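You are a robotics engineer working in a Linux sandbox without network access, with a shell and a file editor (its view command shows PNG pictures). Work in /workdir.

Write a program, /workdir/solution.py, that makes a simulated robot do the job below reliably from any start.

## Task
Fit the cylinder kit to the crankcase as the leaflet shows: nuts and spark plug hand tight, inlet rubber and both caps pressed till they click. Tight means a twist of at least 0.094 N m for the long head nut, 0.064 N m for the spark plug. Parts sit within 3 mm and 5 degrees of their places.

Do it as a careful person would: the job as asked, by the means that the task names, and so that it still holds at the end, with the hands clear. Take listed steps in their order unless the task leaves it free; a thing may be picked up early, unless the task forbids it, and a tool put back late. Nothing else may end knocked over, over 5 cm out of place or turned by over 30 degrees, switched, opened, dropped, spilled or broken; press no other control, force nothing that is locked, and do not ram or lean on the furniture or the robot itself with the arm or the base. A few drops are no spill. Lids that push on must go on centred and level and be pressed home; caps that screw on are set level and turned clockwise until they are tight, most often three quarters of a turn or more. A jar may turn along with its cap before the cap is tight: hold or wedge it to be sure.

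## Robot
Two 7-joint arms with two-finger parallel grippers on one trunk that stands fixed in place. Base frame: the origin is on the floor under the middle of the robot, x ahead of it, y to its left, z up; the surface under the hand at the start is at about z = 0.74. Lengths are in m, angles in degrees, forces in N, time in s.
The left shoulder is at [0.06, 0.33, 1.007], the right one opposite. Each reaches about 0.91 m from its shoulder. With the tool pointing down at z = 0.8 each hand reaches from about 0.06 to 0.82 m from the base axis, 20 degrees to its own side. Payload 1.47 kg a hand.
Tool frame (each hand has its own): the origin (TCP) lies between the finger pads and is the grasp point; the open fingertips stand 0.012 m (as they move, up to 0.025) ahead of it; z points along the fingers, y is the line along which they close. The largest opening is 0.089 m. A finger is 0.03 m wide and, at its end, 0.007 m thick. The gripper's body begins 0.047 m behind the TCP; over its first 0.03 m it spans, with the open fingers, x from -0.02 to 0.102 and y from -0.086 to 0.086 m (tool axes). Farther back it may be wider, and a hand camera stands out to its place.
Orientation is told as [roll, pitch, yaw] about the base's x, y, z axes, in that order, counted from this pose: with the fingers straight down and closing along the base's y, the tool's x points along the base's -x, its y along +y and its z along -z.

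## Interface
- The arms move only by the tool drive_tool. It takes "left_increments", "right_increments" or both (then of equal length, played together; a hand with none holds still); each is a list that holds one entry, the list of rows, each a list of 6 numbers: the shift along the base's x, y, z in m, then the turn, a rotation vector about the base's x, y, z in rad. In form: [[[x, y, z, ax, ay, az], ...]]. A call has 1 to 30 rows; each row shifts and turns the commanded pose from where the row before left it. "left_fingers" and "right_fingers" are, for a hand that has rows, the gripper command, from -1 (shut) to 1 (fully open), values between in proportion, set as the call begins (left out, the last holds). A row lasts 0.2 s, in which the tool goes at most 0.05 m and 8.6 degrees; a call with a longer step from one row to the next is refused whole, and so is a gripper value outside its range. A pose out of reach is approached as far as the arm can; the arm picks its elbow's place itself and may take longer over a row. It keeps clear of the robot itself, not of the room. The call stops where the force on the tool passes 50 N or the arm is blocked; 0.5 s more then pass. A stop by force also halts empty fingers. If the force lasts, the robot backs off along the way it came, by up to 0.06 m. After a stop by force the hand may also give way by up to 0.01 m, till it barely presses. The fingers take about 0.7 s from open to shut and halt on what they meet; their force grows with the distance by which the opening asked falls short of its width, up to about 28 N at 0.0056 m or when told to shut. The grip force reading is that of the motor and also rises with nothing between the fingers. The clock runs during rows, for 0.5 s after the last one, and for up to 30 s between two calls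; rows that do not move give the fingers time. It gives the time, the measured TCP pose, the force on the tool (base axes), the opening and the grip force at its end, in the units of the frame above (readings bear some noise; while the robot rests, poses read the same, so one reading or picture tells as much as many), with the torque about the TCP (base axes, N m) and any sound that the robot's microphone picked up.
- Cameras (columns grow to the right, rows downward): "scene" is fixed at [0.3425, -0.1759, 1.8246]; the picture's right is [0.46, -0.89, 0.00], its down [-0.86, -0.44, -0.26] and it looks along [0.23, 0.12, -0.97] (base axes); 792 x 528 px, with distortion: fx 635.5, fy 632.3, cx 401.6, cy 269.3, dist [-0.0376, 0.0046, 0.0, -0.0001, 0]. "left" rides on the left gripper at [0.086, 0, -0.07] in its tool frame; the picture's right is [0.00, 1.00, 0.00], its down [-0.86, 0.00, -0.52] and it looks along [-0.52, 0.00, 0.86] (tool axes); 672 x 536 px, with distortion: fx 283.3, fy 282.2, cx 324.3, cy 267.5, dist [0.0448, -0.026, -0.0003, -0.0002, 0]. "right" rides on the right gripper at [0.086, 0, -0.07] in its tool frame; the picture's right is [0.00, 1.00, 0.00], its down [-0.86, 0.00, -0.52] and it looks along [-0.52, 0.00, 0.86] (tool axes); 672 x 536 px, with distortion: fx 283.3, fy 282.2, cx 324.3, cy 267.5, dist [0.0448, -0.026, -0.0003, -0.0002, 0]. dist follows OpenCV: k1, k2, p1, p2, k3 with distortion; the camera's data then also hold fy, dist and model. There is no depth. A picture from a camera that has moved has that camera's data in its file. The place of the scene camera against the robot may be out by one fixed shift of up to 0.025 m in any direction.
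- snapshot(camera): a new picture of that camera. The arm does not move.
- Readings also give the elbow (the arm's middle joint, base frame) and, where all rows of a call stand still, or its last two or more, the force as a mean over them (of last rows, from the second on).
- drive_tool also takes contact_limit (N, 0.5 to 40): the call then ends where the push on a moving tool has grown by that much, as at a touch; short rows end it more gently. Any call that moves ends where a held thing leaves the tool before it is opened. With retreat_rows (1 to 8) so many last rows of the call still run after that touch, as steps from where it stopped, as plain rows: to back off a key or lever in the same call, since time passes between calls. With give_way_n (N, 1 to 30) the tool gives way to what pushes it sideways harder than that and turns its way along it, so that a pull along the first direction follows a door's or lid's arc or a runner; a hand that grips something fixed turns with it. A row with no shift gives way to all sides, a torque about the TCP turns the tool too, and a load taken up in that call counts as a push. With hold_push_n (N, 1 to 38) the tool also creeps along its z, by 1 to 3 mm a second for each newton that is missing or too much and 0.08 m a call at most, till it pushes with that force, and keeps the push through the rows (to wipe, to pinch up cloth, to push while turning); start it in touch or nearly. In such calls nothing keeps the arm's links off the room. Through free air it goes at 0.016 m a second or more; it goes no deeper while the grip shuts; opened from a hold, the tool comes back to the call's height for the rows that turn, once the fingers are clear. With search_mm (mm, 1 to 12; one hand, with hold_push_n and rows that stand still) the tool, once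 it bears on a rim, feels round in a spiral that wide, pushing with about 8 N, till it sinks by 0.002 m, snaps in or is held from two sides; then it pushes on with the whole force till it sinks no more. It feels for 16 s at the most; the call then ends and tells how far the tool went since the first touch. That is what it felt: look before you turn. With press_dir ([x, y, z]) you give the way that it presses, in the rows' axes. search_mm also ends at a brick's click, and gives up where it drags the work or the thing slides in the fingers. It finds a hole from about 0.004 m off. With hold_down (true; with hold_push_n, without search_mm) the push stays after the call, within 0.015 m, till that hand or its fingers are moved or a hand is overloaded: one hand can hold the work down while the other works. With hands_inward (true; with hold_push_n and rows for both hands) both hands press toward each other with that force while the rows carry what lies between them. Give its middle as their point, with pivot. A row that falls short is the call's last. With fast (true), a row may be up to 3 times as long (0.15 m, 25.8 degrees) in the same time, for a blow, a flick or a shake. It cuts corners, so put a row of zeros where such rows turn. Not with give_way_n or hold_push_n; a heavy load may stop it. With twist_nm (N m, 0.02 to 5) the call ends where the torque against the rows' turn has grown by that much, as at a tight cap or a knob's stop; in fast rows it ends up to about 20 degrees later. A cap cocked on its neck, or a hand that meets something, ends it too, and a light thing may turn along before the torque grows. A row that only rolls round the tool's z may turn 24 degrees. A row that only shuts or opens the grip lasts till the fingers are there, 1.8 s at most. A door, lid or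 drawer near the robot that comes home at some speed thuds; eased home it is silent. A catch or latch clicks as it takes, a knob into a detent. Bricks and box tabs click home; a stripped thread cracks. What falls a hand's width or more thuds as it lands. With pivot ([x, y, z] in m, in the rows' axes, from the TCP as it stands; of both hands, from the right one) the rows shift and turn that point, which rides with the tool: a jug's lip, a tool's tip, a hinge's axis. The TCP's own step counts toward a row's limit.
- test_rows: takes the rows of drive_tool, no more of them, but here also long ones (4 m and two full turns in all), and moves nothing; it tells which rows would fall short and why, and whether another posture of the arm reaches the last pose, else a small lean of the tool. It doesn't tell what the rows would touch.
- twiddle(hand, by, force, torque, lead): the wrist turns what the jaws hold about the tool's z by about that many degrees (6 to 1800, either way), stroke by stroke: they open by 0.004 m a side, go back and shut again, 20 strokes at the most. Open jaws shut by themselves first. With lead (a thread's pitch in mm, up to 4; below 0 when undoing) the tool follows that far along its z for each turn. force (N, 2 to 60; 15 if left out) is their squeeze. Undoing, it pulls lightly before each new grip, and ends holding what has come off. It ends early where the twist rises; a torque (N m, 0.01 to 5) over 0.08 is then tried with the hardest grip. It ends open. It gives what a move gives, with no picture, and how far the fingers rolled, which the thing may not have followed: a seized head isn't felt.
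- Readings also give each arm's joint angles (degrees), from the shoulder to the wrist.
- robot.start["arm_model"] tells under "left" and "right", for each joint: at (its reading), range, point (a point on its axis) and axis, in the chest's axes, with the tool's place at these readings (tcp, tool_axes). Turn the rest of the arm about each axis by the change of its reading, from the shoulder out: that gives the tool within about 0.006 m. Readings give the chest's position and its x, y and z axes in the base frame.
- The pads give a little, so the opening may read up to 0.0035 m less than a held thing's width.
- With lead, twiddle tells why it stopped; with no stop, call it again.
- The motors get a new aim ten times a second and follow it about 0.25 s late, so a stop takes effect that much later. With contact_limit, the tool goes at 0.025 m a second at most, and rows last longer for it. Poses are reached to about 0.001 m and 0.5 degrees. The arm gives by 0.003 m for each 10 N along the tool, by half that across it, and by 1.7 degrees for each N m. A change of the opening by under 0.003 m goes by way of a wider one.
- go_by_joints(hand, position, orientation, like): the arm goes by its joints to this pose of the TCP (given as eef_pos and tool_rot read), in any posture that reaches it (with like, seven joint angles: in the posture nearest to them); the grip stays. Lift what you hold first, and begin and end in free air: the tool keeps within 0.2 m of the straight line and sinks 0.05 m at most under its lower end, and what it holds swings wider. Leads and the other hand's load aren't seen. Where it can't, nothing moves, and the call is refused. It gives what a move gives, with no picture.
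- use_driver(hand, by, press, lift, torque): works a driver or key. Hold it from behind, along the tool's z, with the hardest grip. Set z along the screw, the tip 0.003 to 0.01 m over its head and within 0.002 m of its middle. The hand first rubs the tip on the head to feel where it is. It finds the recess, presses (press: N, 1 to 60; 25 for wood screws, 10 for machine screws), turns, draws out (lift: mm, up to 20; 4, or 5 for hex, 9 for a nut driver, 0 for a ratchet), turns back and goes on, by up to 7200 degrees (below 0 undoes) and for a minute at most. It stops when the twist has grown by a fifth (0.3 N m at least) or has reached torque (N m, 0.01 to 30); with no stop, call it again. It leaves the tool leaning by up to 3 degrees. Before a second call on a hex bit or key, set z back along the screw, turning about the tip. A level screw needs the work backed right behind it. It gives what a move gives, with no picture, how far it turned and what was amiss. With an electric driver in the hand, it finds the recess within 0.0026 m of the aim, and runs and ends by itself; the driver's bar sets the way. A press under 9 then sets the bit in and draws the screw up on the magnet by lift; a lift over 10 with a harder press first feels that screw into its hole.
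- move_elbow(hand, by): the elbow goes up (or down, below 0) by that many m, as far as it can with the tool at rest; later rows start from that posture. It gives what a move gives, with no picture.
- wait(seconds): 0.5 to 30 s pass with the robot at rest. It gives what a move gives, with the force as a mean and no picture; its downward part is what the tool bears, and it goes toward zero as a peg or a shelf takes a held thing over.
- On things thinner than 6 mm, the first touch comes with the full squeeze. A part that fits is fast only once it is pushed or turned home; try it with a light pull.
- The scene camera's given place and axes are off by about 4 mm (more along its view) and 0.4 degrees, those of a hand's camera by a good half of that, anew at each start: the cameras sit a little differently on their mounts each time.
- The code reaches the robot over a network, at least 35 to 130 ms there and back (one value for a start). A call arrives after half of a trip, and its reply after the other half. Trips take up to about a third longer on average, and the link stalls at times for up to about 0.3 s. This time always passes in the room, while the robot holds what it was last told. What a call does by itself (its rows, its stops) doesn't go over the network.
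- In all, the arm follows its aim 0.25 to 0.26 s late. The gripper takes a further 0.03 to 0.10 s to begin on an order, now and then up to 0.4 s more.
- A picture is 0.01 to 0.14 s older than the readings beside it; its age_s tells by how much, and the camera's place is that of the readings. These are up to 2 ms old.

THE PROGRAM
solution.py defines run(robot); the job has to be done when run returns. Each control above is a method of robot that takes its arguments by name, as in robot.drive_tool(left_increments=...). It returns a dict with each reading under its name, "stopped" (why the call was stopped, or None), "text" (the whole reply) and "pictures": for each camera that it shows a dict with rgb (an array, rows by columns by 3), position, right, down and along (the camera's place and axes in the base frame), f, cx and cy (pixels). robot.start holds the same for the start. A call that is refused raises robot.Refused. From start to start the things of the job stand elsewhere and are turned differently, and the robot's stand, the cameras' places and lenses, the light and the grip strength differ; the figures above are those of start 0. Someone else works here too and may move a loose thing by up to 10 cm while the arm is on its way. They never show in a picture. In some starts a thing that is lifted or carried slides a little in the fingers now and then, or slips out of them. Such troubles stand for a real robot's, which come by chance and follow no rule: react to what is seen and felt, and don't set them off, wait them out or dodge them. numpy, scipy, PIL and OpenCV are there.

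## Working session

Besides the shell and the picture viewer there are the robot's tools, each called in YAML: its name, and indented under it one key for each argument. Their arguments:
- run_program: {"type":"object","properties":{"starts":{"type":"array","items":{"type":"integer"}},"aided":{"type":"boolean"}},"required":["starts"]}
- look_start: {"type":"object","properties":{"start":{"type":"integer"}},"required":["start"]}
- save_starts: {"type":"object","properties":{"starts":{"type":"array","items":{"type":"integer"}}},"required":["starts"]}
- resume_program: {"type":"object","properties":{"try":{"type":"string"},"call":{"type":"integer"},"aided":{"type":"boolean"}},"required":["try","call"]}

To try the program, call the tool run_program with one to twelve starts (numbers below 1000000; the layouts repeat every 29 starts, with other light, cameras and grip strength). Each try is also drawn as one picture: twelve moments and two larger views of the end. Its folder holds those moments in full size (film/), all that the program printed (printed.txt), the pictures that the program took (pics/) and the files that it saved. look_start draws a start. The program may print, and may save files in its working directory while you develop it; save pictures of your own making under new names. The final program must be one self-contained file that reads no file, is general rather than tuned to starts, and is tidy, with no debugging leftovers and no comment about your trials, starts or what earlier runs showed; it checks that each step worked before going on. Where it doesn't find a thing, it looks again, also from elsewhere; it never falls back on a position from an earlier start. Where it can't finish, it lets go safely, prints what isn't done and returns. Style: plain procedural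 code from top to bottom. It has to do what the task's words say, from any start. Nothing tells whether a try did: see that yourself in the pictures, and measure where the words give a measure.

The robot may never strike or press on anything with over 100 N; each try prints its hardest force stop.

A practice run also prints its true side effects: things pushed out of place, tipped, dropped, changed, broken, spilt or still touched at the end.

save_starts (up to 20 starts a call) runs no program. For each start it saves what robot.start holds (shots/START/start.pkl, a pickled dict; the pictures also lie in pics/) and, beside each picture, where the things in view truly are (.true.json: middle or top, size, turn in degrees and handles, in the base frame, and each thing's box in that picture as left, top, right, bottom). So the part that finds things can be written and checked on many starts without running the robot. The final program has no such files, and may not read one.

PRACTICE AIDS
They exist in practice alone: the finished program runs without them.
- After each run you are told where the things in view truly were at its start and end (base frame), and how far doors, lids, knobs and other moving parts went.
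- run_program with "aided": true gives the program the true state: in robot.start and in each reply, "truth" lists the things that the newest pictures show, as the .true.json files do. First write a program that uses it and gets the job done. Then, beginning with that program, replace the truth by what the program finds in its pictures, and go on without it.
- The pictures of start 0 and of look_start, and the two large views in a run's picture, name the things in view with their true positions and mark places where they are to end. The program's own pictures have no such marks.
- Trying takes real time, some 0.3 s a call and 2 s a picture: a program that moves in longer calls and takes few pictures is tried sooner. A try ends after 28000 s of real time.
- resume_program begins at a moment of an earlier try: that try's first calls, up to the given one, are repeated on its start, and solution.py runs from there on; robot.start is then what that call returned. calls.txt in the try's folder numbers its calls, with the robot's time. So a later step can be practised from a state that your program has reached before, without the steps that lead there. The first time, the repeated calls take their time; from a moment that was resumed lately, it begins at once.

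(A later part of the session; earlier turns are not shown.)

```bash
cd /workdir; cat src/d_arm.py src/f_room.py src/g_survey.py
```

```text
# ---------------------------------------------------------------- the arms

ROBOT = Record(link=None, now=None, clicks=0)                  # clicks: how many parts were heard to snap home and not to pop out
SIDE, OTHER = {'left': 1, 'right': -1}, {'left': 'right', 'right': 'left'}
SHOULDER = {hand: np.array([0.06, side * 0.33, 1.007]) for hand, side in SIDE.items()}
UPPER_ARM, FOREARM = 0.2977, 0.3512
STILL, WIDE = [np.zeros(6)], 0.089


class Trouble(Exception):
    """A step went wrong and has to be tried anew."""


class Refusal(Trouble):
    """The robot would not do a call."""


def listen(reply):
    heard = reply['text'].partition('heard:')[2].split('\n')[0]
    ROBOT.clicks += heard.count('snap') + heard.count('click') - heard.count('pop')
    return reply


def call(control, **arguments):
    try:
        ROBOT.now = listen(getattr(ROBOT.link, control)(**arguments))
    except ROBOT.link.Refused as reason:
        raise Refusal(reason) from None
    if 'left the tool' in (ROBOT.now['stopped'] or ''):
        raise Trouble('the part slipped from the fingers')
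    return ROBOT.now


def tool(hand):
    spin = Rotation.from_euler('xyz', ROBOT.now[hand + '_tool_rot'], degrees=True)
    return pose(ROBOT.now[hand + '_eef_pos'], spin.as_matrix() @ DOWN)


def opening(hand):
    return ROBOT.now[hand + '_width']


def force(hand):
    return np.array(ROBOT.now[hand + '_wrist_force'])


def gripper_boxes(width):
    """The hand as boxes in the tool's frame (lowest and highest corner): fingers, links, body, camera, wrist."""
    w, tip = width / 2 / MM, fingertip(width) / MM
    side = [(-15.7, w, tip - 43, 15.7, w + 6.7, tip), (-10.5, w, tip - 45, 10.5, w + 13, tip - 8),
            (-15, min(w, 0.7 * w + 2), -50, 15, w + 20, tip - 42), (-9, w + 10, tip - 70, 9, w + 32, tip - 46),
            (-9, w + 25, tip - 92, 9, min(w + 52, 87), tip - 54)]
    sides = [box for x0, y0, z0, x1, y1, z1 in side for box in ((x0, y0, z0, x1, y1, z1), (x0, -y1, z0, x1, -y0, z1))]
    body = [(-21, -53, -60, 21, 53, -47), (-28, -53, -75, 28, 53, -57), (-37, -53, -160, 37, 53, -72),
            (-56, -20, -119, -30, 20, -78), (35, -6, -125, 80, 6, -85), (73, -15, -80, 100, 15, -61),
            (80, -15, -98, 110, 15, -75), (-48, -48, -300, 48, 48, -150)]
    return MM * np.array(sides + body).reshape(-1, 2, 3)


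def gripper_shape(T, width, margin=1.0 * MM):
    """What the hand hides from its own camera."""
    boxes = gripper_boxes(width)[:12] + [[-margin], [margin]]
    normals = np.vstack([T[:3, :3].T, -T[:3, :3].T])
    return Record(hulls=[np.c_[normals, np.r_[high, -low] + normals @ T[:3, 3]] for low, high in boxes],
                  corners=list(carry(T, box_corners(boxes))))


def box_corners(boxes):
    return boxes[:, np.indices((2, 2, 2)).reshape(3, 8).T, range(3)]


def posture(hand, T):
    """The arm with its elbow up and the tool at T: joint angles, stretch, elbow and wrist."""
    x, z = T[..., :3, 0], T[..., :3, 2]
    flange = T[..., :3, 3] - 0.247 * z - SHOULDER[hand]
    fore = unit(flange * [1, 1, 0])
    for _ in range(12):
        aside = unit(fore - dot(fore, z)[..., None] * z)
        wrist = flange - 0.076 * aside
        stretch, out = np.linalg.norm(wrist, axis=-1), unit(wrist * [1, 1, 0])
        slope, d = np.arctan2(wrist[..., 2], dot(wrist, out)), np.clip(stretch, 0.06, 0.6487)
        upper = slope + np.arccos((UPPER_ARM ** 2 + d ** 2 - FOREARM ** 2) / (2 * UPPER_ARM * d))
        lower = slope - np.arccos((FOREARM ** 2 + d ** 2 - UPPER_ARM ** 2) / (2 * FOREARM * d)) - np.radians(12.75)
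        fore = np.cos(lower)[..., None] * out + np.sin(lower)[..., None] * Z
    elbow = UPPER_ARM * (np.cos(upper)[..., None] * out + np.sin(upper)[..., None] * Z)
    upper = upper + np.radians(10.16)
    hinge, knuckle, s = np.cross(Z, out), unit(np.cross(fore, z)), -SIDE[hand]
    joints = [s * np.arctan2(out[..., 1], out[..., 0]), np.pi / 2 - upper, 0 * upper, upper - lower,
              s * np.arctan2(dot(np.cross(hinge, knuckle), fore), dot(hinge, knuckle)),
              np.arccos(np.clip(dot(fore, z), -1, 1)), s * np.arctan2(dot(np.cross(aside, x), z), dot(aside, x))]
    return np.degrees(np.stack(joints, -1)), stretch, elbow + SHOULDER[hand], wrist + SHOULDER[hand]


def drive(hand, rows, width=None, **options):
    """Plays rows of steps; gives why the robot stopped, or None."""
    if width is not None:
        options[hand + '_fingers'] = float(np.clip(width / 0.0445 - 1, -1, 1))
    for i in range(0, len(rows), 30):
        options[hand + '_increments'] = [[[float(v) for v in row] for row in rows[i:i + 30]]]
        if call('drive_tool', **options)['stopped']:
            break
    return ROBOT.now['stopped']


def steps_between(start, end, pace=0.04):
    step = difference(end, start)
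    n = int(max(np.linalg.norm(step[:3]) / pace, np.linalg.norm(step[3:]) / np.radians(8.2))) + 1
    return [step / n] * n


def glide(hand, T, pace=0.04, **options):
    return drive(hand, steps_between(tool(hand), T, pace) + 2 * STILL, **options)


def set_fingers(hand, width):
    return drive(hand, 3 * STILL, width)


def jump(hand, T):
    """Goes to T joint by joint, into the posture with the elbow up."""
    spin = Rotation.from_matrix(T[:3, :3] @ DOWN).as_euler('xyz', degrees=True)
    try:
        call('go_by_joints', hand=hand, position=T[:3, 3].tolist(), orientation=spin.tolist(),
             like=posture(hand, T)[0].tolist())
    except Refusal:
        return False
    return not ROBOT.now['stopped']


def photograph(hand):
    view = make_view(listen(ROBOT.link.snapshot(camera=hand))['pictures'][hand], hand)
    view.given = tool(hand) @ CAMERA_MOUNT
    view.gripper = gripper_shape(tool(hand), opening(hand))
    return view
# ---------------------------------------------------------------- room to move

CORNER, FLOOR_SIZE = np.array([0.0, -0.95]), (1200, 1800)      # the relief: heights on cells of 1 mm


def cells(points):
    index = ((points[..., :2] - CORNER) / MM + 0.5).astype(int)
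    return index[..., 0].clip(0, FLOOR_SIZE[0] - 1), index[..., 1].clip(0, FLOOR_SIZE[1] - 1)


def patches(item):
    """For each hull of the thing, the cells that it covers and its top on them."""
    if item.relief is None:
        item.relief = []
        for planes, corners in zip(item.body.hulls, item.body.corners):
            i, j = cells(corners)
            window = np.s_[i.min():i.max() + 1, j.min():j.max() + 1]
            x, y = np.ogrid[window]
            top, bottom = corners[:, 2].max(), corners[:, 2].min()
            for nx, ny, nz, d in planes:
                level = (d - nx * (CORNER[0] + x * MM) - ny * (CORNER[1] + y * MM)) / (nz if abs(nz) > 1e-6 else 1e-6)
                top, bottom = (np.minimum(top, level), bottom) if nz >= -1e-6 else (top, np.maximum(bottom, level))
            item.relief.append((window, np.where(top >= bottom, top, 0).astype(np.float32)))
    return item.relief


def relief(things):
    """The height of those things and of what stands round the table."""
    heights = np.full(FLOOR_SIZE, TABLE, np.float32)
    if WORLD.table:
        table = WORLD.table
        (_, near, _), (wall, basket, laundry) = cells(np.array(
            [[0, table.right + 0.015], [table.front + 0.17, table.left + 0.042], [0, table.left + 0.075]]))
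        heights[:, :wall], heights[near:, basket:], heights[near:, laundry:] = 3, TABLE + 0.088, TABLE + 0.11
    for item in things:
        for window, top in patches(item):
            np.maximum(heights[window], top, out=heights[window])
    return heights


def widened(heights, by):
    shape = cv2.MORPH_ELLIPSE if by < 8 else cv2.MORPH_RECT
    return cv2.dilate(heights, cv2.getStructuringElement(shape, (2 * by + 1,) * 2))


def skyline(by):
    """The widened relief, with room above the table for a part that stands where it is not known to."""
    return np.maximum(widened(relief(everything()), by), TABLE + 0.07)


def headroom(heights, T, points):
    """By how much the points, carried by each of the poses T, stay above the heights."""
    world = points @ np.swapaxes(T[..., :3, :3], -1, -2) + T[..., None, :3, 3]
    return (world[..., 2] - heights[cells(world)]).min(-1)


def skin(boxes, pace):
    """Points on the faces of the boxes."""
    points = []
    for low, high in boxes:
        grid = np.stack(np.meshgrid(*[np.linspace(a, b, int((b - a) / pace) + 2) for a, b in zip(low, high)]), -1)
        points.append(grid[((grid == low) | (grid == high)).any(-1)])
    return np.vstack(points)


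def hand_points(hand, width):
    """A rough skin of the hand and of what it holds."""
    points, load = skin(gripper_boxes(width), 0.025), LOAD[hand]
    return np.vstack([points, carry(load.T, np.vstack(load.item.shape.corners))]) if load else points


def strain(hand, T, heights=None):
    """0 for poses that the arm takes with ease, 1 at the limit of its reach, of a joint or of its side of the table,
    or with the forearm just clear of the heights."""
    joints, stretch, elbow, wrist = posture(hand, T)
    near = np.linalg.norm((wrist - SHOULDER[hand])[..., :2], axis=-1)
    across = np.maximum(-SIDE[hand] * wrist[..., 1], -SIDE[hand] * T[..., 1, 3] - 0.05)
    apart = np.linalg.norm(T[..., :3, 3] - 0.247 * T[..., :3, 2] - SHOULDER[OTHER[hand]], axis=-1)
    forearm = np.linspace(wrist, elbow, 7)[:5]
    above = 1 + 0 * near if heights is None else (forearm[..., 2] - heights[cells(forearm)]).min(0)
    return np.max([(stretch - 0.605) / 0.03, (0.2 - near) / 0.07, (np.abs(joints[..., 6]) - 125) / 30,
                   (np.abs(joints[..., 4]) - 70) / 45, (25 - joints[..., 5]) / 17, (joints[..., 5] - 125) / 25,
                   (across - 0.05) / 0.15, (0.29 - apart) / 0.06, (0.095 - above) / 0.03, 0 * near], 0)


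def bearings(hand, T):
    """A pose of the tool as seen from the shoulder: distance, azimuth, height, lean (two parts) and yaw."""
    offset = T[:3, 3] - SHOULDER[hand]
    axes = turn(Z, -heading(offset)) @ T[:3, :3]
    lean = unit(np.cross(-Z, axes[:, 2])) * angle(-Z, axes[:, 2])
    yaw = heading(-(Rotation.from_rotvec(-lean, degrees=True).as_matrix() @ axes)[:, 0]) % 360
    return np.array([np.hypot(*offset[:2]), heading(offset), T[2, 3], lean[0], lean[1], yaw])


def from_bearings(hand, b):
    about_z = lambda degrees: Rotation.from_rotvec(degrees[:, None] * Z, degrees=True)
    lean = Rotation.from_rotvec(np.c_[b[:, 3:5], 0 * b[:, 0]], degrees=True)
    T = np.tile(np.eye(4), (len(b), 1, 1))
    T[:, :3, :3] = (about_z(b[:, 1]) * lean * about_z(b[:, 5])).as_matrix() @ DOWN
    T[:, :3, 3] = np.c_[about_z(b[:, 1]).apply(X)[:, :2] * b[:, :1] + SHOULDER[hand][:2], b[:, 2]]
    return T


def between(a, b):
    """Bearings from a to b, a row of the drive apart."""
    step = b - a
    length = np.linalg.norm([step[0], np.radians(step[1]) * max(a[0], b[0]), step[2]])
    swing = np.linalg.norm([step[3], step[4], step[1] + step[5]])
    return np.linspace(a, b, int(max(length / 0.04, swing / 7.5)) + 2)


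def route(hand, *stops):
    """Poses through the stops (bearings), leaning outward wherever the arm would else be too short."""
    path = np.vstack([stops[:1]] + [between(a, b)[1:] for a, b in zip(stops, stops[1:]) if np.abs(a - b).max() > 1e-6])
    for _ in range(25):
        short = posture(hand, from_bearings(hand, path))[1] > 0.637
        if short.any():
            path[short, 4] -= 1.5
    return from_bearings(hand, path)


def follow(hand, poses, width=None):
    rows = [row for a, b in zip([tool(hand), *poses], poses) for row in steps_between(a, b, 0.047)]
    return not drive(hand, rows + STILL, width)


def travel(hand, goal, width=None):
    """Takes the hand up as far as needed, across, and down to the goal. A wide swing is made joint by joint
    and nearly upright, which keeps the elbow from wandering."""
    start, end = bearings(hand, tool(hand)), bearings(hand, goal)
    swing = np.abs(end - start)[[1, 5]].sum() > 50
    tops = np.array([start, start, end, end])
    if swing:
        tops[1:3, 3:5] *= 20 / np.maximum(np.linalg.norm(tops[1:3, 3:5], axis=1, keepdims=True), 20)
    heights, points = skyline(30 if swing else 15), hand_points(hand, max(opening(hand), width or 0))
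    heights[heights > 2] = TABLE
    across = route(hand, *tops)
    lack = (0.03 if swing else 0.015) - headroom(heights, across, points)
    tops[:, 2] = np.maximum(tops[:, 2], (across[:, 2, 3] + lack)[lack > 0].max(initial=0))
    if swing:
        up, down = route(hand, start, *tops[:2])[1:], route(hand, *tops[2:], end)
        there = ((not len(up) or follow(hand, up)) and (jump(hand, down[0]) or follow(hand, route(hand, *tops[1:3])))
                 and follow(hand, [*down[1:-1], goal], width))
    else:
        there = follow(hand, [*route(hand, start, *tops, end)[1:-1], goal], width)
    if not there or not arrived(hand, goal):
        raise Trouble(f'the {hand} hand did not get where it should')


def arrived(hand, goal):
    miss = difference(goal, tool(hand))
    return np.linalg.norm(miss[:3]) < 12 * MM and np.linalg.norm(miss[3:]) < np.radians(4)


def parking(hand):
    return pose([0.28, SIDE[hand] * 0.44, 1.12], turn(Z, SIDE[hand] * 110) @ DOWN)


def looking(point, yaw, elevation, distance):
    """The pose of the tool from which its camera looks at the point, clear of the fingers."""
    axes = turn(Z, yaw) @ turn(Y, elevation - 68) @ DOWN
    sight = turn(Z, yaw) @ turn(Y, elevation) @ X
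    return pose(point - distance * sight - axes @ CAMERA_MOUNT[:3, 3], axes)


def viewpoints(hand, points, elevation, distance, skip=None):
    """The poses from which the hand sees most of the points; from farther off if there are none so near."""
    point = points.mean(0)
    heights, wide, body, screens = skyline(20), skyline(60), hand_points(hand, WIDE), screens_for(point, skip)
    for farther in (0, 0.04, 0.09, 0.15):
        poses = np.array([looking(point, yaw, elevation, distance + farther) for yaw in range(0, 360, 15)])
        poses = poses[(headroom(heights, poses, body) > 0.01) & (strain(hand, poses, wide) < 0.9)]
        if len(poses) > 2:
            break
    shown = np.array([np.mean(~hidden(points, carry(T, CAMERA_MOUNT[:3, 3]), screens)) for T in poses])
    return list(poses[shown >= 0.8 * shown.max(initial=0)])


def look_from(hand, T):
    travel(hand, T, WIDE)
    return prepare(photograph(hand))
# ---------------------------------------------------------------- looking round

CRANKCASE_SEEN = {}                                            # the crankcase's pose as each hand measures it
OUTLOOKS = ((0.40, 0.36, 70, 15), (0.40, 0.08, 45, 15), (0.56, 0.06, 35, -10), (0.64, 0.12, 170, 15),
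            (0.64, 0.36, 180, 15), (0.56, 0.36, -55, -10))     # place, yaw and lean of the left camera
OVERVIEWS = (((0, 0), 0), ((-0.04, 0.07), -15), ((0.03, -0.05), 15))      # shift and swing of the cameras


def use(hand):
    """Makes room for that hand."""
    if not arrived(OTHER[hand], parking(OTHER[hand])):
        travel(OTHER[hand], parking(OTHER[hand]))


def take_stand():
    """Brings both arms into the posture in which they work."""
    for hand in SHOULDER:
        glide(hand, shifted(tool(hand), max(1.12 - tool(hand)[2, 3], 0) * Z), width=WIDE)
        if not jump(hand, parking(hand)):
            travel(hand, parking(hand))


def overview(shift=(0, 0), swing=0):
    """Pictures of the whole table, by each hand of its own half."""
    views = []
    for hand, side in SIDE.items():
        use(hand)
        for x, y, yaw, lean in OUTLOOKS:
            eye = np.array([x + shift[0], side * (y + shift[1]), 1.09])
            axes = turn(Z, side * (yaw + swing)) @ turn(Y, lean) @ DOWN
            with suppress(Trouble):
                views.append(look_from(hand, pose(eye - axes @ CAMERA_MOUNT[:3, 3], axes)))
    return views


def calibrate(hand, views):
    """Measures how the hand's camera sits on its mount: on the crankcase or, if that is far off, on the hand's board."""
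    use(hand)
    target = WORLD.fixtures['crankcase']
    if bearings(hand, target.T)[0] > 0.66:
        target = WORLD.fixtures.get(hand + ' board', target)
    point, views = carry(target.T, [0.01, 0, 0.02]), [v for v in views if v.hand == hand]
    for share, elevation in ((0.02, 50), (0.35, 70), (0.65, 45), (0.98, 60)):
        poses = sorted(viewpoints(hand, point[None], elevation, 0.2, target), key=lambda T: posture(hand, T)[0][6])
        if poses:
            views.append(look_from(hand, poses[int(share * len(poses))]))
    fit(target.shape, target.T, views, (5, 5, 1, 0.2, 0.2, 3), (8, 6, 4, 3, 2, 1.5, 1, 1, 1), calibrate=True)
    found = fit(CRANKCASE, WORLD.fixtures['crankcase'].T, views, (5, 5, 1, 0.2, 0.2, 3), (6, 4, 3, 2, 1.5, 1, 1))
    CRANKCASE_SEEN[hand] = found.T
    WORLD.fixtures['crankcase'] = thing('crankcase', CRANKCASE, found.T, found.score)
    return views


def survey():
    """Finds the crankcase, what stands round it and the parts."""
    views = []
    for shift, swing in OVERVIEWS:
        views += overview(shift, swing)
        crankcase = find_crankcase(views)
        if crankcase:
            break
    else:
        raise Trouble('the crankcase was not found')
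    WORLD.fixtures['crankcase'] = crankcase
    find_surroundings(views)
    views = calibrate('right', views) + calibrate('left', views)
    for name, item in WORLD.fixtures.items():
        WORLD.fixtures[name] = fit_fixture(name, item.shape, [item.T], views)
    find_parts(views)


def close_views(hand, points, yaw, distance, skip=None, elevations=(50, 68, 40, 30)):
    """Two pictures of the points from different sides, the second nearer to that yaw of the hand."""
    views = []
    for aside, elevation in zip((95, 45, 70, 0), elevations):
        poses = viewpoints(hand, points, elevation, distance, skip) if len(views) < 2 else []
        if poses:
            wanted = yaw + (aside if yaw < 180 else -aside)
            with suppress(Trouble):
                views.append(look_from(hand, min(poses, key=lambda T: abs(bearings(hand, T)[5] - wanted))))
    return views


def look_round(hand, point):
    """Searches round the place where a part went missing."""
    use(hand)
    find_parts([view for yaw in (190, 350) for view in close_views(hand, np.array([[*point[:2], BOARD]]), yaw, 0.28)])


def search(name):
    """Searches the whole table for a part, from more and more places."""
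    views, wanted = [], missing(name)
    for shift, swing in OVERVIEWS[::-1]:
        if missing(name) == wanted:
            views += overview(shift, swing)
            find_parts(views)
    if missing(name) == wanted:
        WORLD.mistaken.clear()
        find_parts(views)
```

```bash
cd /workdir; cat src/h_plan.py
```

```text
# ---------------------------------------------------------------- choosing hand and hold

SPARE = 8 * MM                                                 # how much wider than a part the fingers are opened


def reliefs(things):
    """The relief as widened for the fingers, the hand, passing by with ease, and the forearm."""
    heights = relief(things)
    return [widened(heights, by) for by in (1, 5, 12, 60)]


@lru_cache(None)
def hand_skin(width):
    """Fine points on the fingers, both open and holding, and coarser ones on the rest of the hand."""
    shut, wide = gripper_boxes(width + 2 * MM), gripper_boxes(min(width + SPARE, WIDE))
    return skin([*shut[:2], *wide[:4]], 3 * MM), skin(wide[4:], 9 * MM)


def room(maps, tools, width):
    """For poses of the tool: by how much the hand clears everything, and a cost for passing close by."""
    fingers, rest = hand_skin(width)
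    clear = np.minimum(headroom(maps[0], tools, fingers), headroom(maps[1], tools, rest) - 2 * MM)
    raised = moved(tools, np.maximum(-clear, 0)[:, None] * Z)
    return clear, 0.6 * (headroom(maps[1], raised, fingers) < -MM) + 0.6 * (headroom(maps[2], raised, rest) < 5 * MM)


def moved(tools, by):
    """The poses, each shifted by its own vector or all by the same."""
    tools = tools.copy()
    tools[:, :3, 3] += by
    return tools


def arm_cost(hand, maps, *tools):
    """What the poses ask of the arm; infinite where it cannot take them all."""
    worst = strain(hand, np.array(tools), maps[3]).max(0)
    return np.where(worst < 1, worst ** 2 + angle(tools[0][:, :3, 2], -Z) / 40, np.inf)


def spun(T, period):
    return np.array([T @ pose(axes=turn(Z, a)) for a in range(0, 360, period)])


def approach(kind, hold):
    """From how far back the fingers come to the part."""
    nearest = carry(inverse(hold.tool), np.vstack(kind.shape.corners))[:, 2].min()
    return min(fingertip(hold.width) - nearest + 12 * MM, 0.06)


def cheapest(costs, poses, hold):
    return Record(cost=costs.min(), T=poses[costs.argmin()], hold=hold)


def for_both_hands(holds):
    return {(hand, i): hold for hand in SHOULDER for i, hold in enumerate(holds)}


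def ways_at(kind, holds, poses, maps):
    """For each of the holds (by hand and name), the best of those poses of the part for taking it up or setting it down."""
    ways = {}
    for key, hold in holds.items():
        tools = poses @ hold.tool
        tools, level = tools[np.abs(tools[:, 2, 1]) < 0.45], poses[np.abs(tools[:, 2, 1]) < 0.45]
        before = [moved(tools, -share * approach(kind, hold) * tools[:, :3, 2]) for share in (0.5, 1)]
        costs = arm_cost(key[0], maps, tools, before[1], moved(tools, 0.025 * Z)) + hold.cost + 8 * tools[:, 2, 1] ** 2
        fair = np.flatnonzero(np.isfinite(costs))
        if len(fair):
            (clear, close), *others = (room(maps, T[fair], hold.width) for T in (tools, *before))
            clear = np.min([clear] + [c for c, _ in others], 0)
            costs = np.where(clear > 0.1 * MM, costs[fair] + close + np.maximum(2 - clear / MM, 0), np.inf)
            if np.isfinite(costs.min()):
                ways[key] = cheapest(costs, level[fair], hold)
    return ways


def pinches(points, tips):
    """For fingers that close along y with their tips at those places (x, z): the width of the points between them,
    its middle, and a cost that is infinite unless they are held at two faces opposite each other."""
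    y, xz = points[:, 1], points[None, :, ::2]
    between = (np.abs(xz[..., 0] - tips[:, :1]) < 16.5 * MM) & (xz[..., 1] < tips[:, 1:])
    low, high = np.where(between, y, 1).min(1), np.where(between, y, -1).max(1)
    faces = [(between & (np.abs(y - side[:, None]) < 0.6 * MM))[..., None] for side in (low, high)]
    start = np.max([np.where(face, xz, 1).min(1) for face in faces], 0)
    end = np.min([np.where(face, xz, -1).max(1) for face in faces], 0)
    touch = (start + end) / 2
    inside = np.minimum(tips[:, 1] - touch[:, 1], 15.5 * MM - np.abs(touch[:, 0] - tips[:, 0]))
    fair = ((end - start).min(1) > -MM) & (inside > 1.5 * MM) & (high - low > 5 * MM) & (high - low < 0.0845)
    fair &= (tips[:, 1] - points[:, 2].min() < 0.055) & (tips[:, 1] - touch[:, 1] < 0.035)
    costs = np.maximum(5 - inside / MM, 0) / 3 + np.maximum(8 - np.linalg.norm(end - start, axis=1) / MM, 0) / 4
    return high - low, np.c_[touch[:, 0], (low + high) / 2, touch[:, 1]], np.where(fair, costs, np.inf)


def found_holds(item, maps, anywhere=False):
    """Holds for a part however it lies, worked out from its shape: one for each turn and lean of the tool.
    Those that leave its foot free, so that it can be stood on that, come first."""
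    centre, axis, holds = middle(item), item.T[:3, 2], {}
    points = item.body.edges[::len(item.body.edges) // 1200 + 1, :3] - centre
    level = heading(item.T[:3, np.abs(item.T[2, :3]).argmin()])
    heights = points[:, 2].min() + MM * np.array([1, 2, 3.5, 6, 10.5, 16, 25, 40, 63])
    for yaw, pitch in product(range(0, 360, 15), (-55, -45, -35, -18, -8, 0, 8, 18, 35, 45, 55)):
        ahead, axes = turn(Z, level + yaw)[:, 0], turn(Z, level + yaw) @ turn(Y, pitch) @ DOWN
        hands = [hand for hand in SHOULDER if anywhere or strain(hand, pose(centre - 0.01 * axes[:, 2], axes)) < 1.3]
        if not hands:
            continue
        tips = np.array([share * (np.ptp(points @ ahead) / 2 + 0.012) * ahead + (height + 15.7 * MM * abs(axes[2, 0])) * Z
                         for share in np.linspace(-1, 1, 21) for height in heights[heights < points[:, 2].max()]])
        past_foot = tips @ axis - 15.7 * MM * abs(axes[:, 0] @ axis) < (points @ axis).min() + MM
        tips = tips @ axes
        widths, touches, costs = pinches(points @ axes, tips[:, ::2])
        costs += np.abs(touches @ axes.T @ ahead) / 0.01
        ranks = costs + 2.5 * past_foot * (angle(axes[:, 2], -axis) < 60)
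        best = Record(rank=7, hold=None)
        for i in np.argsort(ranks)[:60]:
            if ranks[i] < best.rank and costs[i] < 5:
                width = round(widths[i], 3)
                T = pose(centre + axes @ [tips[i, 0], touches[i, 1], tips[i, 2] - fingertip(width)], axes)
                clear = room(maps, T[None], width)[0][0]
                rank = ranks[i] + max(2 - clear / MM, 0)
                if clear > 0.1 * MM and rank < best.rank:
                    best = Record(rank=rank, hold=Record(tool=inverse(item.T) @ T, width=width, cost=1 + costs[i] / 2,
                                                         straight=False, grazes=False))
        holds.update({(hand, (yaw, pitch)): best.hold for hand in hands if best.hold})
    return holds


def ways_out(item, maps, doubt=False):
    """The ways to take the part up: by its usual holds and, if these are poor or in doubt, by holds found for how it lies."""
    kind = KINDS[item.name]
    ways = ways_at(kind, for_both_hands(kind.holds), spun(item.T, kind.symmetry), maps)
    if doubt or min([way.cost for way in ways.values()], default=9) > 3 or angle(item.T[:3, 2], Z) > 20:
        ways.update(ways_at(kind, found_holds(item, maps), item.T[None], maps))
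    return ways


def ways_in(step, holds, *skip):
    """For each of the holds, the best way to put the part in, and how far above its seat it has to be let go."""
    kind, maps, ways = KINDS[step.name], reliefs(everything(*skip)), {}
    spins = spun(step.seat, ROUND if step.thread else kind.symmetry)
    for (hand, i), hold in holds.items():
        tools = WORLD.fixtures['crankcase'].T @ spins @ hold.tool
        costs = arm_cost(hand, maps, tools, moved(tools, (step.entry + 3 * MM) * Z))
        if step.thread:
            costs += np.abs(posture(hand, tools)[0][:, 6]) / 150 if hold.straight else np.inf
        fair = np.flatnonzero(np.isfinite(costs))
        if len(fair):
            clear, close = room(maps, tools[fair], hold.width)
            rise = np.maximum(MM - clear, 0)
            costs = np.where(rise <= step.drop, costs[fair] + close + rise / 0.05 + (rise > step.entry - MM), np.inf)
            if np.isfinite(costs.min()):
                ways[hand, i] = cheapest(costs, spins[fair], hold)
                ways[hand, i].rise = rise[costs.argmin()]
    return ways


def best_pair(first, second):
    """The hand and hold with which a part is best taken in the first way and left in the second."""
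    plans = [Record(key=key, hand=key[0], hold=first[key].hold, take=first[key], leave=second[key], direct=True,
                    leads_on=True, cost=first[key].cost + second[key].cost) for key in first if key in second]
    return min(plans, key=lambda plan: plan.cost, default=None)


def free_spots(kind, heights, most=7):
    """Places on the table or a board with room all round, the nearest to the crankcase first."""
    heights, table = heights[::4, ::4], WORLD.table
    spots = np.dstack([*(CORNER[:, None, None] + np.indices(heights.shape) * 4 * MM), heights])
    inside = on_table(spots) & (spots[..., 0] > table.front + 0.02) & (spots[..., 1] < table.left - 0.02)
    space = 4 * MM * np.max([cv2.distanceTransform(np.uint8(inside & (np.abs(heights - level) < 1.5 * MM)), cv2.DIST_L2, 5)
                             for level in (TABLE, BOARD)], 0) - 0.7 * kind.size
    reach = np.max([np.linalg.norm(spots[..., :2] - SHOULDER[hand][:2], axis=-1) for hand in SHOULDER], 0)
    far = np.linalg.norm(spots[..., :2] - WORLD.fixtures['crankcase'].T[:2, 3], axis=-1)
    answer = (1 + 12 * np.minimum(space, 0.05) - 3 * np.maximum(reach - 0.66, 0) - far / 2) * (space > 8 * MM)
    return [spots[cell] for cell in peaks(answer, 0.06, most, 0)]


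def rights(hold):
    """Whether the part so held can be turned upright."""
    return angle(hold.tool[:3, 2], -Z) < 60 and abs(hold.tool[2, 1]) < 0.02


def stagings(item, axes, takes, onward, maps, sectors):
    """Plans that leave the part, so turned but facing any way, on a free spot. They bear the cost of taking it onward."""
    kind = KINDS[item.name]
    holds = {key: takes[key].hold for key in sorted(takes, key=lambda key: takes[key].cost + abs(takes[key].hold.tool[0, 2]))[:20]}
    for spot in free_spots(kind, relief(everything())) if holds else []:
        poses = np.array([resting(kind.shape, turn(Z, yaw) @ axes, spot) for yaw in range(0, 360, 15)])
        for plan in filter(None, (best_pair(takes, ways_at(kind, holds, some, maps)) for some in np.split(poses, sectors))):
            costs = onward(plan.leave.T)
            plan.direct, plan.leads_on, plan.cost = False, bool(costs), plan.cost + 2 + min(costs, default=25)
            yield plan


def by_free_spot(item, takes, ways, maps):
    """Plans that set the part down on a free spot: upright if that can be done, else as it lies."""
    kind, usual = KINDS[item.name], {key: way.hold for key, way in ways.items()}
    put = lambda T: [way.cost + ways[key].cost for key, way in ways_at(kind, usual, spun(T, kind.symmetry), maps).items()]
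    righting = {key: way for key, way in takes.items() if rights(way.hold)}
    plans = list(stagings(item, np.eye(3), righting, put, maps, 4 if kind.symmetry > 90 else 1))
    if not takes or any(plan.cost < 12 for plan in plans) or plans and angle(item.T[:3, 2], Z) < 20:
        return plans
    clear = thing(item.name, kind.shape, resting(kind.shape, item.T[:3, :3], np.array([0.5, 0, TABLE])))
    holds = {key: hold for key, hold in found_holds(clear, reliefs([]), True).items() if rights(hold)}
    right = lambda T: [way.cost + 8 for way in ways_at(kind, holds, T[None], maps).values()]
    return plans + list(stagings(item, item.T[:3, :3], takes, right, maps, 6))


def plan_for(item, tried, *ignored):
    """How to take the part next: straight to its place if it is due and that can be done well, else to a free spot.
    What has been tried before costs more, and so does a hand that has yet to look at the part."""
    step, maps, plans = step_for(item), reliefs(everything(item, *ignored)), []
    takes, usual = ways_out(item, maps, tried['left'] + tried['right'] > 2), for_both_hands(KINDS[item.name].holds)
    for key, way in takes.items():
        way.cost += 0.7 * tried[key] + 0.3 * tried[key[0]] ** 2 + (0.5 + 0.3 * tried['looks']) * (not seen_by(key[0], item))
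    ways = ways_in(step, usual)
    if step is STEPS[len(WORLD.fitted)]:
        unusual = ways_in(step, {key: way.hold for key, way in takes.items() if key not in usual and rights(way.hold)})
        for way in unusual.values():
            way.cost += 4 if KINDS[item.name].size < 0.07 else 15      # a heavy part swings in a poor hold
        plans += filter(None, [best_pair(takes, ways | unusual)])
    if not plans or plans[0].cost > 5:
        plans += by_free_spot(item, takes, ways, maps)
    for plan in plans:
        plan.item = item
    return min(plans, key=lambda plan: plan.cost, default=None)


def best_plan(items, tried):
    """The first good plan for one of the parts, else the best."""
    plans = []
    for item in sorted(items, key=lambda item: not item.views):
        if not any(plan.cost < 3.5 for plan in plans):
            plans += filter(None, [plan_for(item, tried)])
    return min(plans, key=lambda plan: plan.cost, default=None)


def promising(plan):
    return bool(plan and plan.leads_on)


def step_for(item):
    return next(step for step in STEPS[len(WORLD.fitted):] if step.name == item.name)


def neighbours(item):
    return [other for other in WORLD.loose if 0 < np.linalg.norm(middle(other) - middle(item)) < 0.16]


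def in_the_way(item):
    """The loose parts without which there would be a promising plan for this one."""
    near = neighbours(item)
    if not near or not promising(plan_for(item, Counter(), *near)):
        return []
    return [other for other in near if promising(plan_for(item, Counter(), other))] or near


def shut_in(item):
    """Whether the engine, built up as far as it will be by then, leaves no way to take the part up."""
    crankcase, last = WORLD.fixtures['crankcase'].T, step_for(item)
    built = [thing(step.name, KINDS[step.name].shape, crankcase @ step.seat) for step in takewhile(lambda s: s is not last, STEPS)]
    return (np.linalg.norm(middle(item) - crankcase[:3, 3]) < 0.25
            and not ways_out(item, reliefs([*WORLD.fixtures.values(), *built])))


def seen_by(hand, item):
    return any(view.hand == hand for view in item.views)
```

```bash
cd /workdir; cat src/i_handle.py src/j_insert.py src/k_main.py
```

```text
# ---------------------------------------------------------------- taking up and setting down

SQUEEZE, PINCH = 6.5 * MM, 3 * MM                              # how far inside a part's width the fingers are sent


def forget(item):
    WORLD.loose = [other for other in WORLD.loose if other is not item]


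def settled(item):
    """The pose nearest to the part's own in which it rests on level ground, and by how much it leans out of that."""
    kind = KINDS[item.name]
    ups = np.array([turn(Z, a) @ rest[2] for rest in kind.rests for a in range(0, 360, kind.symmetry)]) @ item.T[:3, :3].T
    up, centre = ups[ups[:, 2].argmax()], pose(middle(item))
    T = centre @ pose(axes=turn(np.cross(up, Z), angle(up, Z))) @ inverse(centre) @ item.T
    return T, angle(T[:3, 2], item.T[:3, 2]) if kind.symmetry <= 60 else angle(up, Z)


def measured(item, views):
    """The part as the views show it, near where it was last seen. One that barely seems to lean rests level."""
    kind, screens = KINDS[item.name], screens_for(middle(item), item)
    spin = 0.01 if kind.symmetry == ROUND else 8
    found = fit(kind.shape, item.T, views, (3, 3, 3, 6, 6, spin), screens=screens, axes=item.T[:3, :3])
    level, lean = settled(thing(item.name, kind.shape, found.T))
    yaw = spin if angle(level[:3, 2], Z) < 1 else 8
    flat = fit(kind.shape, level, views, (3, 3, 3, 0.01, 0.01, yaw), (2, 1.5, 1, 1), screens)
    rests = lean < 2.5 or kind.size < 0.03 and (lean < 7 or lean < 20 and flat.evidence > 0.7 * found.evidence)
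    return rated(item.name, flat if rests else found, views)


def look_closely(item, hand, yaw):
    """Measures the part afresh. If it is not clearly where it was, whatever is most like it nearby takes its place."""
    point = middle(item)
    use(hand)
    views = close_views(hand, outline(item), yaw, 0.18, item)
    if not views:
        raise Trouble(f'the {item.name} cannot be seen from near by')
    if measured(item, views).score < 0.4:
        views += close_views(hand, outline(item), 360 - yaw, 0.18, item, (78, 58, 40, 30))
    forget(item)
    found = [measured(item, views), candidate(item.name, point, views)]
    if max(other.score for other in found if other) < 0.4:
        found += [candidate(item.name, spot, views) for spot in seeds(item.name, views, list(map(unexplained, views)), 5)]
    known = len(WORLD.loose)
    accept([measured(other, views) for other in found if other and other.score > 0.1])
    for other in WORLD.loose[known:]:
        other.views = views if np.linalg.norm(middle(other) - point) < 0.04 else []
    if len(WORLD.loose) == known:
        WORLD.mistaken.append(item)
        WORLD.lost = hand, point


def line_up(hand, goal, back, **options):
    """Comes to the goal from back, in stages. Each corrects a smaller share of what is amiss,
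    so that the arm's scatter averages out."""
    for stage in range(4):
        here = tool(hand)
        miss = difference(shifted(goal, back * (1 - stage / 4)), here)
        aim = shifted(nudged(here, miss / (stage + 1)), -back / 4)
        if drive(hand, steps_between(here, aim, 3 * MM) + STILL, **options):
            break


def bob(hand, miss, back, play):
    """Bobs the hand back and forth until it comes to rest with no more than play amiss, or touches something."""
    for _ in range(8):
        if np.linalg.norm(miss()) < play or drive(
                hand, [np.r_[0.4 * miss() + back, 0, 0, 0], np.r_[-back, 0, 0, 0]] + STILL, contact_limit=5):
            break


def lower(hand, depth, push, pace=MM):
    """Goes straight down; tells whether a push of that force stopped it."""
    rows = max(round(depth / pace), 1)
    return bool(drive(hand, [np.r_[-depth / rows * Z, 0, 0, 0]] * rows + STILL, contact_limit=push))


def bear_down(hand, push):
    """Presses straight down with that force. The hand gives way sideways, so that it levers nothing over."""
    drive(hand, 8 * STILL, hold_push_n=push, press_dir=[0, 0, -1], give_way_n=1)


def lift(hand, height):
    glide(hand, shifted(tool(hand), height * Z), 0.008)


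def holding(hand):
    return abs(opening(hand) - LOAD[hand].hold.width + MM) < 4 * MM and ROBOT.now[hand + '_grasp_force'] > 1


def take_up(plan):
    """Takes the part as planned, after a last look at it from just behind."""
    item, hand, hold = plan.item, plan.hand, plan.hold
    grip, back = inverse(item.T) @ plan.take.T @ hold.tool, approach(KINDS[item.name], hold)
    use(hand)
    travel(hand, item.T @ grip @ pose([0, 0, -back]), min(hold.width + SPARE, WIDE))
    view, views, item.views = prepare(photograph(hand)), item.views, []
    seen, screens = measured(item, [*views, view]), screens_for(middle(item), item)
    if best_views([view], middle(item), screens) and not still_there(seen, view, screens):
        raise Trouble(f'the {item.name} is no longer where it was')
    goal = seen.T @ grip
    line_up(hand, goal, -back * goal[:3, 2], contact_limit=5)
    miss = lambda: (goal - tool(hand))[:3, 3]
    if not ROBOT.now['stopped']:
        bob(hand, miss, -1.5 * MM * goal[:3, 2], (0.8 if KINDS[item.name].size < 0.02 else 1.3) * MM)
    if np.linalg.norm(miss()) > 2.5 * MM:
        glide(hand, goal @ pose([0, 0, -back]), 0.008)
        raise Trouble(f'the fingers met something on their way to the {item.name}')
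    if hold.grazes:
        set_fingers(hand, hold.width + 3.5 * MM)
        if lower(hand, 4 * MM, 2, 0.5 * MM):
            drive(hand, 4 * STILL, hold_push_n=6)
    set_fingers(hand, hold.width - (PINCH if hold.grazes else SQUEEZE))
    off = difference(inverse(tool(hand)) @ goal, np.eye(4)) * [1, 0, 1, 0, 1, 0]
    LOAD[hand] = Record(item=item, hold=hold, T=nudged(np.eye(4), off) @ inverse(hold.tool), origin=goal @ inverse(hold.tool))
    if not holding(hand):
        LOAD[hand] = None
        set_fingers(hand, hold.width + SPARE)
        glide(hand, goal @ pose([0, 0, -back]), 0.008)
        raise Trouble(f'the fingers missed the {item.name}')
    forget(item)
    lift(hand, 0.025)
    if not holding(hand):
        raise Trouble('the part slipped from the fingers')


def still_there(item, view, screens):
    return rated(item.name, fit(item.shape, item.T, [view], (0.3,) * 6, (1.5, 1), screens), [view]).score > 0.1


def held(hand):
    """The pose of the part in the hand."""
    return tool(hand) @ LOAD[hand].T


def check_load(hand):
    """Measures from a picture how far the part has slid or swung between the pads. Gives the picture."""
    load, view = LOAD[hand], photograph(hand)
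    if not holding(hand):
        raise Trouble('the part slipped from the fingers')
    nearest, tip = carry(load.T, np.vstack(load.item.shape.corners))[:, 2].min(), fingertip(load.hold.width)
    pads = tool(hand) @ pose([0, 0, max((nearest + tip) / 2, tip - 0.018)])
    own = inverse(pads) @ held(hand)
    shape, across = placed(load.item.shape, own), unit(np.cross(pads[:3, 1], Z))
    axes, screens = np.c_[across, pads[:3, 1], np.cross(across, pads[:3, 1])], screens_for(held(hand)[:3, 3])
    firm = fit(shape, pads, [view], (0.15, 0.15, 0.4, 0.1, 0.1, 0.1), (1.5, 1, 1), screens, axes)
    moves = [(slid, 0) for slid in (0, 2.5, 5, 7.5, 10)] + [(0, swung) for swung in (-20, -13, -6, 6, 13, 20)]
    loose = max((fit(shape, pads @ pose(-slid * MM * pads[2, :3], turn(Y, swung)), [view],
                     (0.4 + abs(swung) / 8, 0.15, 2, 0.2, 3, 0.2), (2 + abs(swung) / 6, 2, 1.5, 1, 1, 1), screens, axes)
                 for slid, swung in moves), key=lambda found: found.evidence)
    slid, swung = pads[2, 3] - loose.T[2, 3], angle(loose.T[:3, 2], pads[:3, 2])
    clearer = loose.evidence > 1.15 * max(firm.evidence, 0) + 4 and loose.score > firm.score + 0.15
    if clearer and (slid > 0.7 * MM or slid < -2 * MM or swung > 3):
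        load.T = inverse(tool(hand)) @ loose.T @ own
    return view


def let_go(hand):
    """Opens the fingers and draws them up clear of the part."""
    load = LOAD[hand]
    tips = carry(tool(hand), box_corners(gripper_boxes(load.hold.width)[:2]))[..., 2].min()
    top = carry(held(hand), np.vstack(load.item.shape.corners))[:, 2].max()
    LOAD[hand] = None
    set_fingers(hand, min(load.hold.width + SPARE, WIDE))
    lift(hand, min(top - tips + 0.012, 0.045))


def set_down(hand, T):
    """Sets the part down, feeling for what it is to stand on."""
    item = LOAD[hand].item
    travel(hand, shifted(T, 0.03 * Z) @ inverse(LOAD[hand].T))
    check_load(hand)
    line_up(hand, shifted(T, 6 * MM * Z) @ inverse(LOAD[hand].T), 0.024 * Z, contact_limit=5)
    lower(hand, 8 * MM, 3)
    WORLD.loose.append(thing(item.name, item.shape, held(hand)))
    let_go(hand)


def free_hands():
    """After trouble: puts what a hand still holds back where it came from, and notes where a part went missing."""
    for hand in LOAD:
        for _ in range(2):
            if LOAD[hand] and holding(hand):
                with suppress(Trouble):
                    set_down(hand, LOAD[hand].origin)
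        if LOAD[hand]:
            WORLD.lost = hand, held(hand)[:3, 3]
            with suppress(Trouble):
                if holding(hand):
                    lower(hand, 0.3, 4, 3 * MM)
                    let_go(hand)
            LOAD[hand] = None
# ---------------------------------------------------------------- putting a part in

HOVER = 12 * MM                                                # how far over its first touch a part is lined up


def seat_of(step, hand, view=None):
    """The part's place as that hand measures it: on the crankcase, in line with the part that guides it."""
    crankcase = CRANKCASE_SEEN[hand]
    guide = next((item for item in WORLD.fitted if item.name == step.guide), None)
    if not guide:
        return crankcase @ step.seat
    T = crankcase @ guide.on_crankcase
    if view:
        screens = [*screens_for(T[:3, 3], guide), *placed(LOAD[hand].item.shape, held(hand)).hulls]
        T = fit(guide.shape, T, [view], (0.3, 0.3, 0.05, 0.05, 0.05, 0.5), (2, 1.5, 1, 1), screens).T
    return shifted(crankcase @ step.seat, (T[:3, 3] - crankcase[:3, 3]) * [1, 1, 0])


def feel_in(hand, push):
    """Feels round for the hole under a part that bears on a rim; tells whether the part is then held in it."""
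    return 'sank' in (drive(hand, 3 * STILL, hold_push_n=max(push, 4), search_mm=3, press_dir=[0, 0, -1]) or '')


def sink(hand, step, seat, rise, feel):
    """Lowers the part till it is that far over its seat or bears there; with feel, it feels its way where it catches.
    Tells whether it is in."""
    height = lambda: held(hand)[2, 3] - seat[2, 3]
    end = rise if rise and not step.thread else rise - 2.5 * MM
    far_enough = max(rise + (2.8 if step.clicks else 1.1) * MM, min(step.drop, step.entry - 4 * MM))
    for _ in range(3):
        for level, pace, more in ((step.entry - 4 * MM, MM, 0), (end + 0.018, 2.5 * MM, 5), (end, MM, 2)):
            depth = height() - max(level, end)
            if depth > 0.5 * MM and lower(hand, depth, step.push + more, pace):
                break
        if step.clicks and height() > far_enough:
            bear_down(hand, 6)
        if height() < far_enough or not feel:
            return height() < far_enough
        before, caught = height(), feel_in(hand, step.push)
        if height() < far_enough or height() > before - MM:
            break
    return height() < max(far_enough, step.entry + (1 if caught else -3) * MM)


def screw_in(hand, thread):
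    """Turns the part until the twist is reached. One that gets tight far too soon is taken off again."""
    rolled = 0
    for _ in range(5):
        reply = call('twiddle', hand=hand, by=1800, lead=thread.pitch, force=15, torque=thread.twist)
        rolled += reply['fingers rolled']
        if 'torque asked for' in (reply['stopped'] or ''):
            if rolled / 360 * thread.pitch * MM > 3.5 * MM:
                return True
            call('twiddle', hand=hand, by=-min(rolled + 720, 1800), lead=-thread.pitch, force=25)
            raise Trouble('the thread did not run freely')
    return False


def click_home(hand, clicks, pushes):
    """Presses harder and harder until so many parts have clicked, or the fingers slide. Tells whether they have."""
    start = tool(hand)[2, 3]
    for push in pushes:
        if ROBOT.clicks < clicks and tool(hand)[2, 3] > start - 8 * MM:
            bear_down(hand, push)
    return ROBOT.clicks >= clicks


def put_in(step, plan):
    """Takes the held part to its place and fits it. Tells whether it was felt or heard to be fast there."""
    hand, load = plan.hand, LOAD[plan.hand]
    spin = inverse(step.seat) @ plan.leave.T
    over = lambda seat, height: shifted(seat, (step.entry + height) * Z) @ inverse(load.T)
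    travel(hand, over(seat_of(step, hand) @ spin, HOVER))
    for attempt in range(4 if step.clicks else 2):
        seat = seat_of(step, hand, check_load(hand)) @ spin
        if angle((load.T @ load.hold.tool)[:3, 2], Z) > (4 if step.thread else 10):
            raise Trouble(f'the {step.name} has swung between the fingers')
        deeper = (seat @ load.hold.tool @ load.T - seat)[2, 3]
        rise = plan.leave.rise and max(plan.leave.rise + deeper, 0)
        line_up(hand, over(seat, 2 * MM), (HOVER - 2 * MM) * Z, contact_limit=6)
        if sink(hand, step, seat, step.thread.start if step.thread else rise, not step.clicks or attempt > 1):
            break
        lift(hand, (over(seat, HOVER) - tool(hand))[2, 3])
    else:
        raise Trouble(f'the {step.name} does not go in')
    if step.play or rise > step.entry - 0.5 * MM:
        bob(hand, lambda: (seat - held(hand))[:3, 3] * [1, 1, 0], 1.5 * MM * Z, step.play or 0.4 * MM)
    fast = screw_in(hand, step.thread) if step.thread else click_home(hand, step.clicks, (6, 9, 12, 14, 17))
    let_go(hand)
    return fast


def press_home(step, item, clicks):
    """Presses the part from above with shut fingers until so many parts have clicked."""
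    top = np.vstack(item.shape.corners)[:, 2].max() / MM
    presses = hold(0, top) + hold(0, top, (12, 20, 30, 40), 15)
    ways = ways_in(step, for_both_hands(presses), item)
    if not ways:
        raise Trouble(f'the {step.name} cannot be pressed from above')
    hand, i = min(ways, key=lambda key: ways[key].cost)
    touch = seat_of(step, hand) @ inverse(step.seat) @ ways[hand, i].T @ presses[i].tool
    use(hand)
    travel(hand, shifted(touch, 0.025 * Z), 0)
    line_up(hand, shifted(touch, 6 * MM * Z), 0.019 * Z, contact_limit=4)
    lower(hand, 8 * MM, 3)
    click_home(hand, clicks, (6, 10, 14, 18, 22, 26))
    lift(hand, 0.025)


def sighted(step, seat, views):
    """The best fit of the part at or over its place."""
    kind, screens = KINDS[step.name], screens_for(seat[:3, 3])
    heights = np.arange(0, min(step.entry, 12 * MM) + MM, 3 * MM)
    guesses = [shifted(seat, height * Z) @ pose(axes=turn(Z, yaw))
               for height in heights for yaw in ((0, 20, 40) if step.thread else (0,))]
    return max((fit(kind.shape, T, views, (0.5, 0.5, 2, 3, 3, 4), (2, 1.5, 1, 1, 1), screens) for T in guesses),
               key=lambda found: found.evidence)


def seated(step, found, seat):
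    high = abs(found.T[2, 3] - seat[2, 3]) > (2.5 if step.thread else 2) * MM
    return found.score > 0.18 and not high and angle(found.T[:3, 2], Z) < 4.5


def inspect(step, hand):
    """Looks at the part's place: from where the hand is and, as long as there is doubt, from other sides."""
    seat, kind = seat_of(step, hand), KINDS[step.name]
    points = outline(thing(step.name, kind.shape, seat))
    views = [prepare(photograph(hand))]
    found = sighted(step, seat, views)
    for yaw, sure in ((bearings(hand, tool(hand))[5], 0.4), (190, 0.18)):
        if not seated(step, found, seat) or found.score < sure:
            views += close_views(hand, points, yaw, 0.17, elevations=(55, 70, 45, 35))
            found = sighted(step, seat, views)
    home = seated(step, found, seat) or found.score > 0.3 and 0 < found.T[2, 3] - seat[2, 3] < step.proud
    T = pose([*found.T[:2, 3], seat[2, 3]], turn(Z, heading(found.T[:3, 0]))) if home else found.T
    item = thing(step.name, kind.shape, T, found.score)
    item.seated, item.on_crankcase = home, inverse(CRANKCASE_SEEN[hand]) @ T
    return item
# ---------------------------------------------------------------- the job

def press_all():
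    """Presses again on the fitted parts that click, as long as a click is missing. Tells whether none is."""
    tops = {tuple(step.seat[:2, 3]): (step, item) for step, item in zip(STEPS, WORLD.fitted) if step.clicks}
    clicks = max([step.clicks for step, _ in tops.values()], default=0)
    for step, item in reversed(tops.values()):
        if ROBOT.clicks < clicks:
            with suppress(Trouble):
                press_home(step, item, clicks)
    return ROBOT.clicks >= clicks


def confirm(step, hand, fast):
    """Tells whether the part is home. One that is at its place but not home counts as loose again."""
    item = inspect(step, hand)
    if item.seated and (fast or not step.thread and item.score > 0.3):
        WORLD.fitted.append(item)
        if step.clicks:
            press_all()
        return True
    if item.score > 0.25:
        WORLD.loose.append(item)
    else:
        WORLD.lost = hand, item.T[:3, 3]
    return False


def carry_out(plan, tried):
    """Looks at the part if the hand has yet to, else moves it. Tells whether it is then fitted."""
    step = step_for(plan.item)
    try:
        if not seen_by(plan.hand, plan.item):
            tried['looks'] += 1
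            look_closely(plan.item, plan.hand, bearings(plan.hand, plan.take.T @ plan.hold.tool)[5])
            return False
        tried[plan.key] += 1
        take_up(plan)
        if plan.direct:
            return confirm(step, plan.hand, put_in(step, plan))
        set_down(plan.hand, plan.leave.T)
        return False
    except Trouble:
        tried[plan.hand] += 1
        raise


def free_up(items, last_resort, tried):
    """For parts with no promising plan: takes a closer look at one, or moves what is in its way."""
    for item in items:
        if not item.views:
            return look_closely(item, min(SHOULDER, key=lambda hand: bearings(hand, item.T)[0]), 180)
    plan = best_plan([other for item in items for other in in_the_way(item)], tried) or last_resort
    if not plan:
        tried['attempts'] += 4
        for item in items:
            item.views = []
        raise Trouble('there is no hold for it')
    carry_out(plan, tried)


def advance(step, tried):
    """Does the next thing that the step needs; tells whether that completed it."""
    if WORLD.lost:
        (hand, point), WORLD.lost = WORLD.lost, None
        if np.linalg.norm((point - seat_of(step, hand)[:3, 3])[:2]) < 0.03 and confirm(step, hand, False):
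            return True
        WORLD.lost = None
        if missing(step.name):
            look_round(hand, point)
    items = [item for item in WORLD.loose if item.name == step.name]
    if not items:
        tried['attempts'] += 4
        return search(step.name)
    plan = best_plan(items, tried)
    return carry_out(plan, tried) if promising(plan) else free_up(items, plan, tried)


def clear_engine(tried):
    """Sets aside a part that the engine would shut in; tells whether there is none left."""
    plan = best_plan(filter(shut_in, WORLD.loose), tried)
    return not plan or carry_out(plan, tried)


def persist(what, attempt, most=30):
    """Repeats the attempt until it tells that it is done, and tidies up after each trouble."""
    tried = Counter()
    while tried['attempts'] < most:
        tried['attempts'] += 1
        try:
            if attempt(tried):
                return True
        except Trouble as trouble:
            print(f'{what}: {trouble}; trying again')
            free_hands()
    return False


def fit_part(step):
    if not persist(step.name, partial(advance, step)):
        raise Trouble(f'the {step.name} could not be fitted')


def run(robot):
    ROBOT.link, ROBOT.now = robot, robot.start
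    try:
        take_stand()
        survey()
        persist('making room', clear_engine, 8)
        for step in STEPS:
            fit_part(step)
        if not press_all():
            print('Not done: the inlet rubber or a cap was not heard to click.')
    except Trouble as trouble:
        print(f'Stopped: {trouble}. Not fitted:', ', '.join(step.name for step in STEPS[len(WORLD.fitted):]))
    for hand in SHOULDER:
        with suppress(Trouble):
            travel(hand, parking(hand))
```

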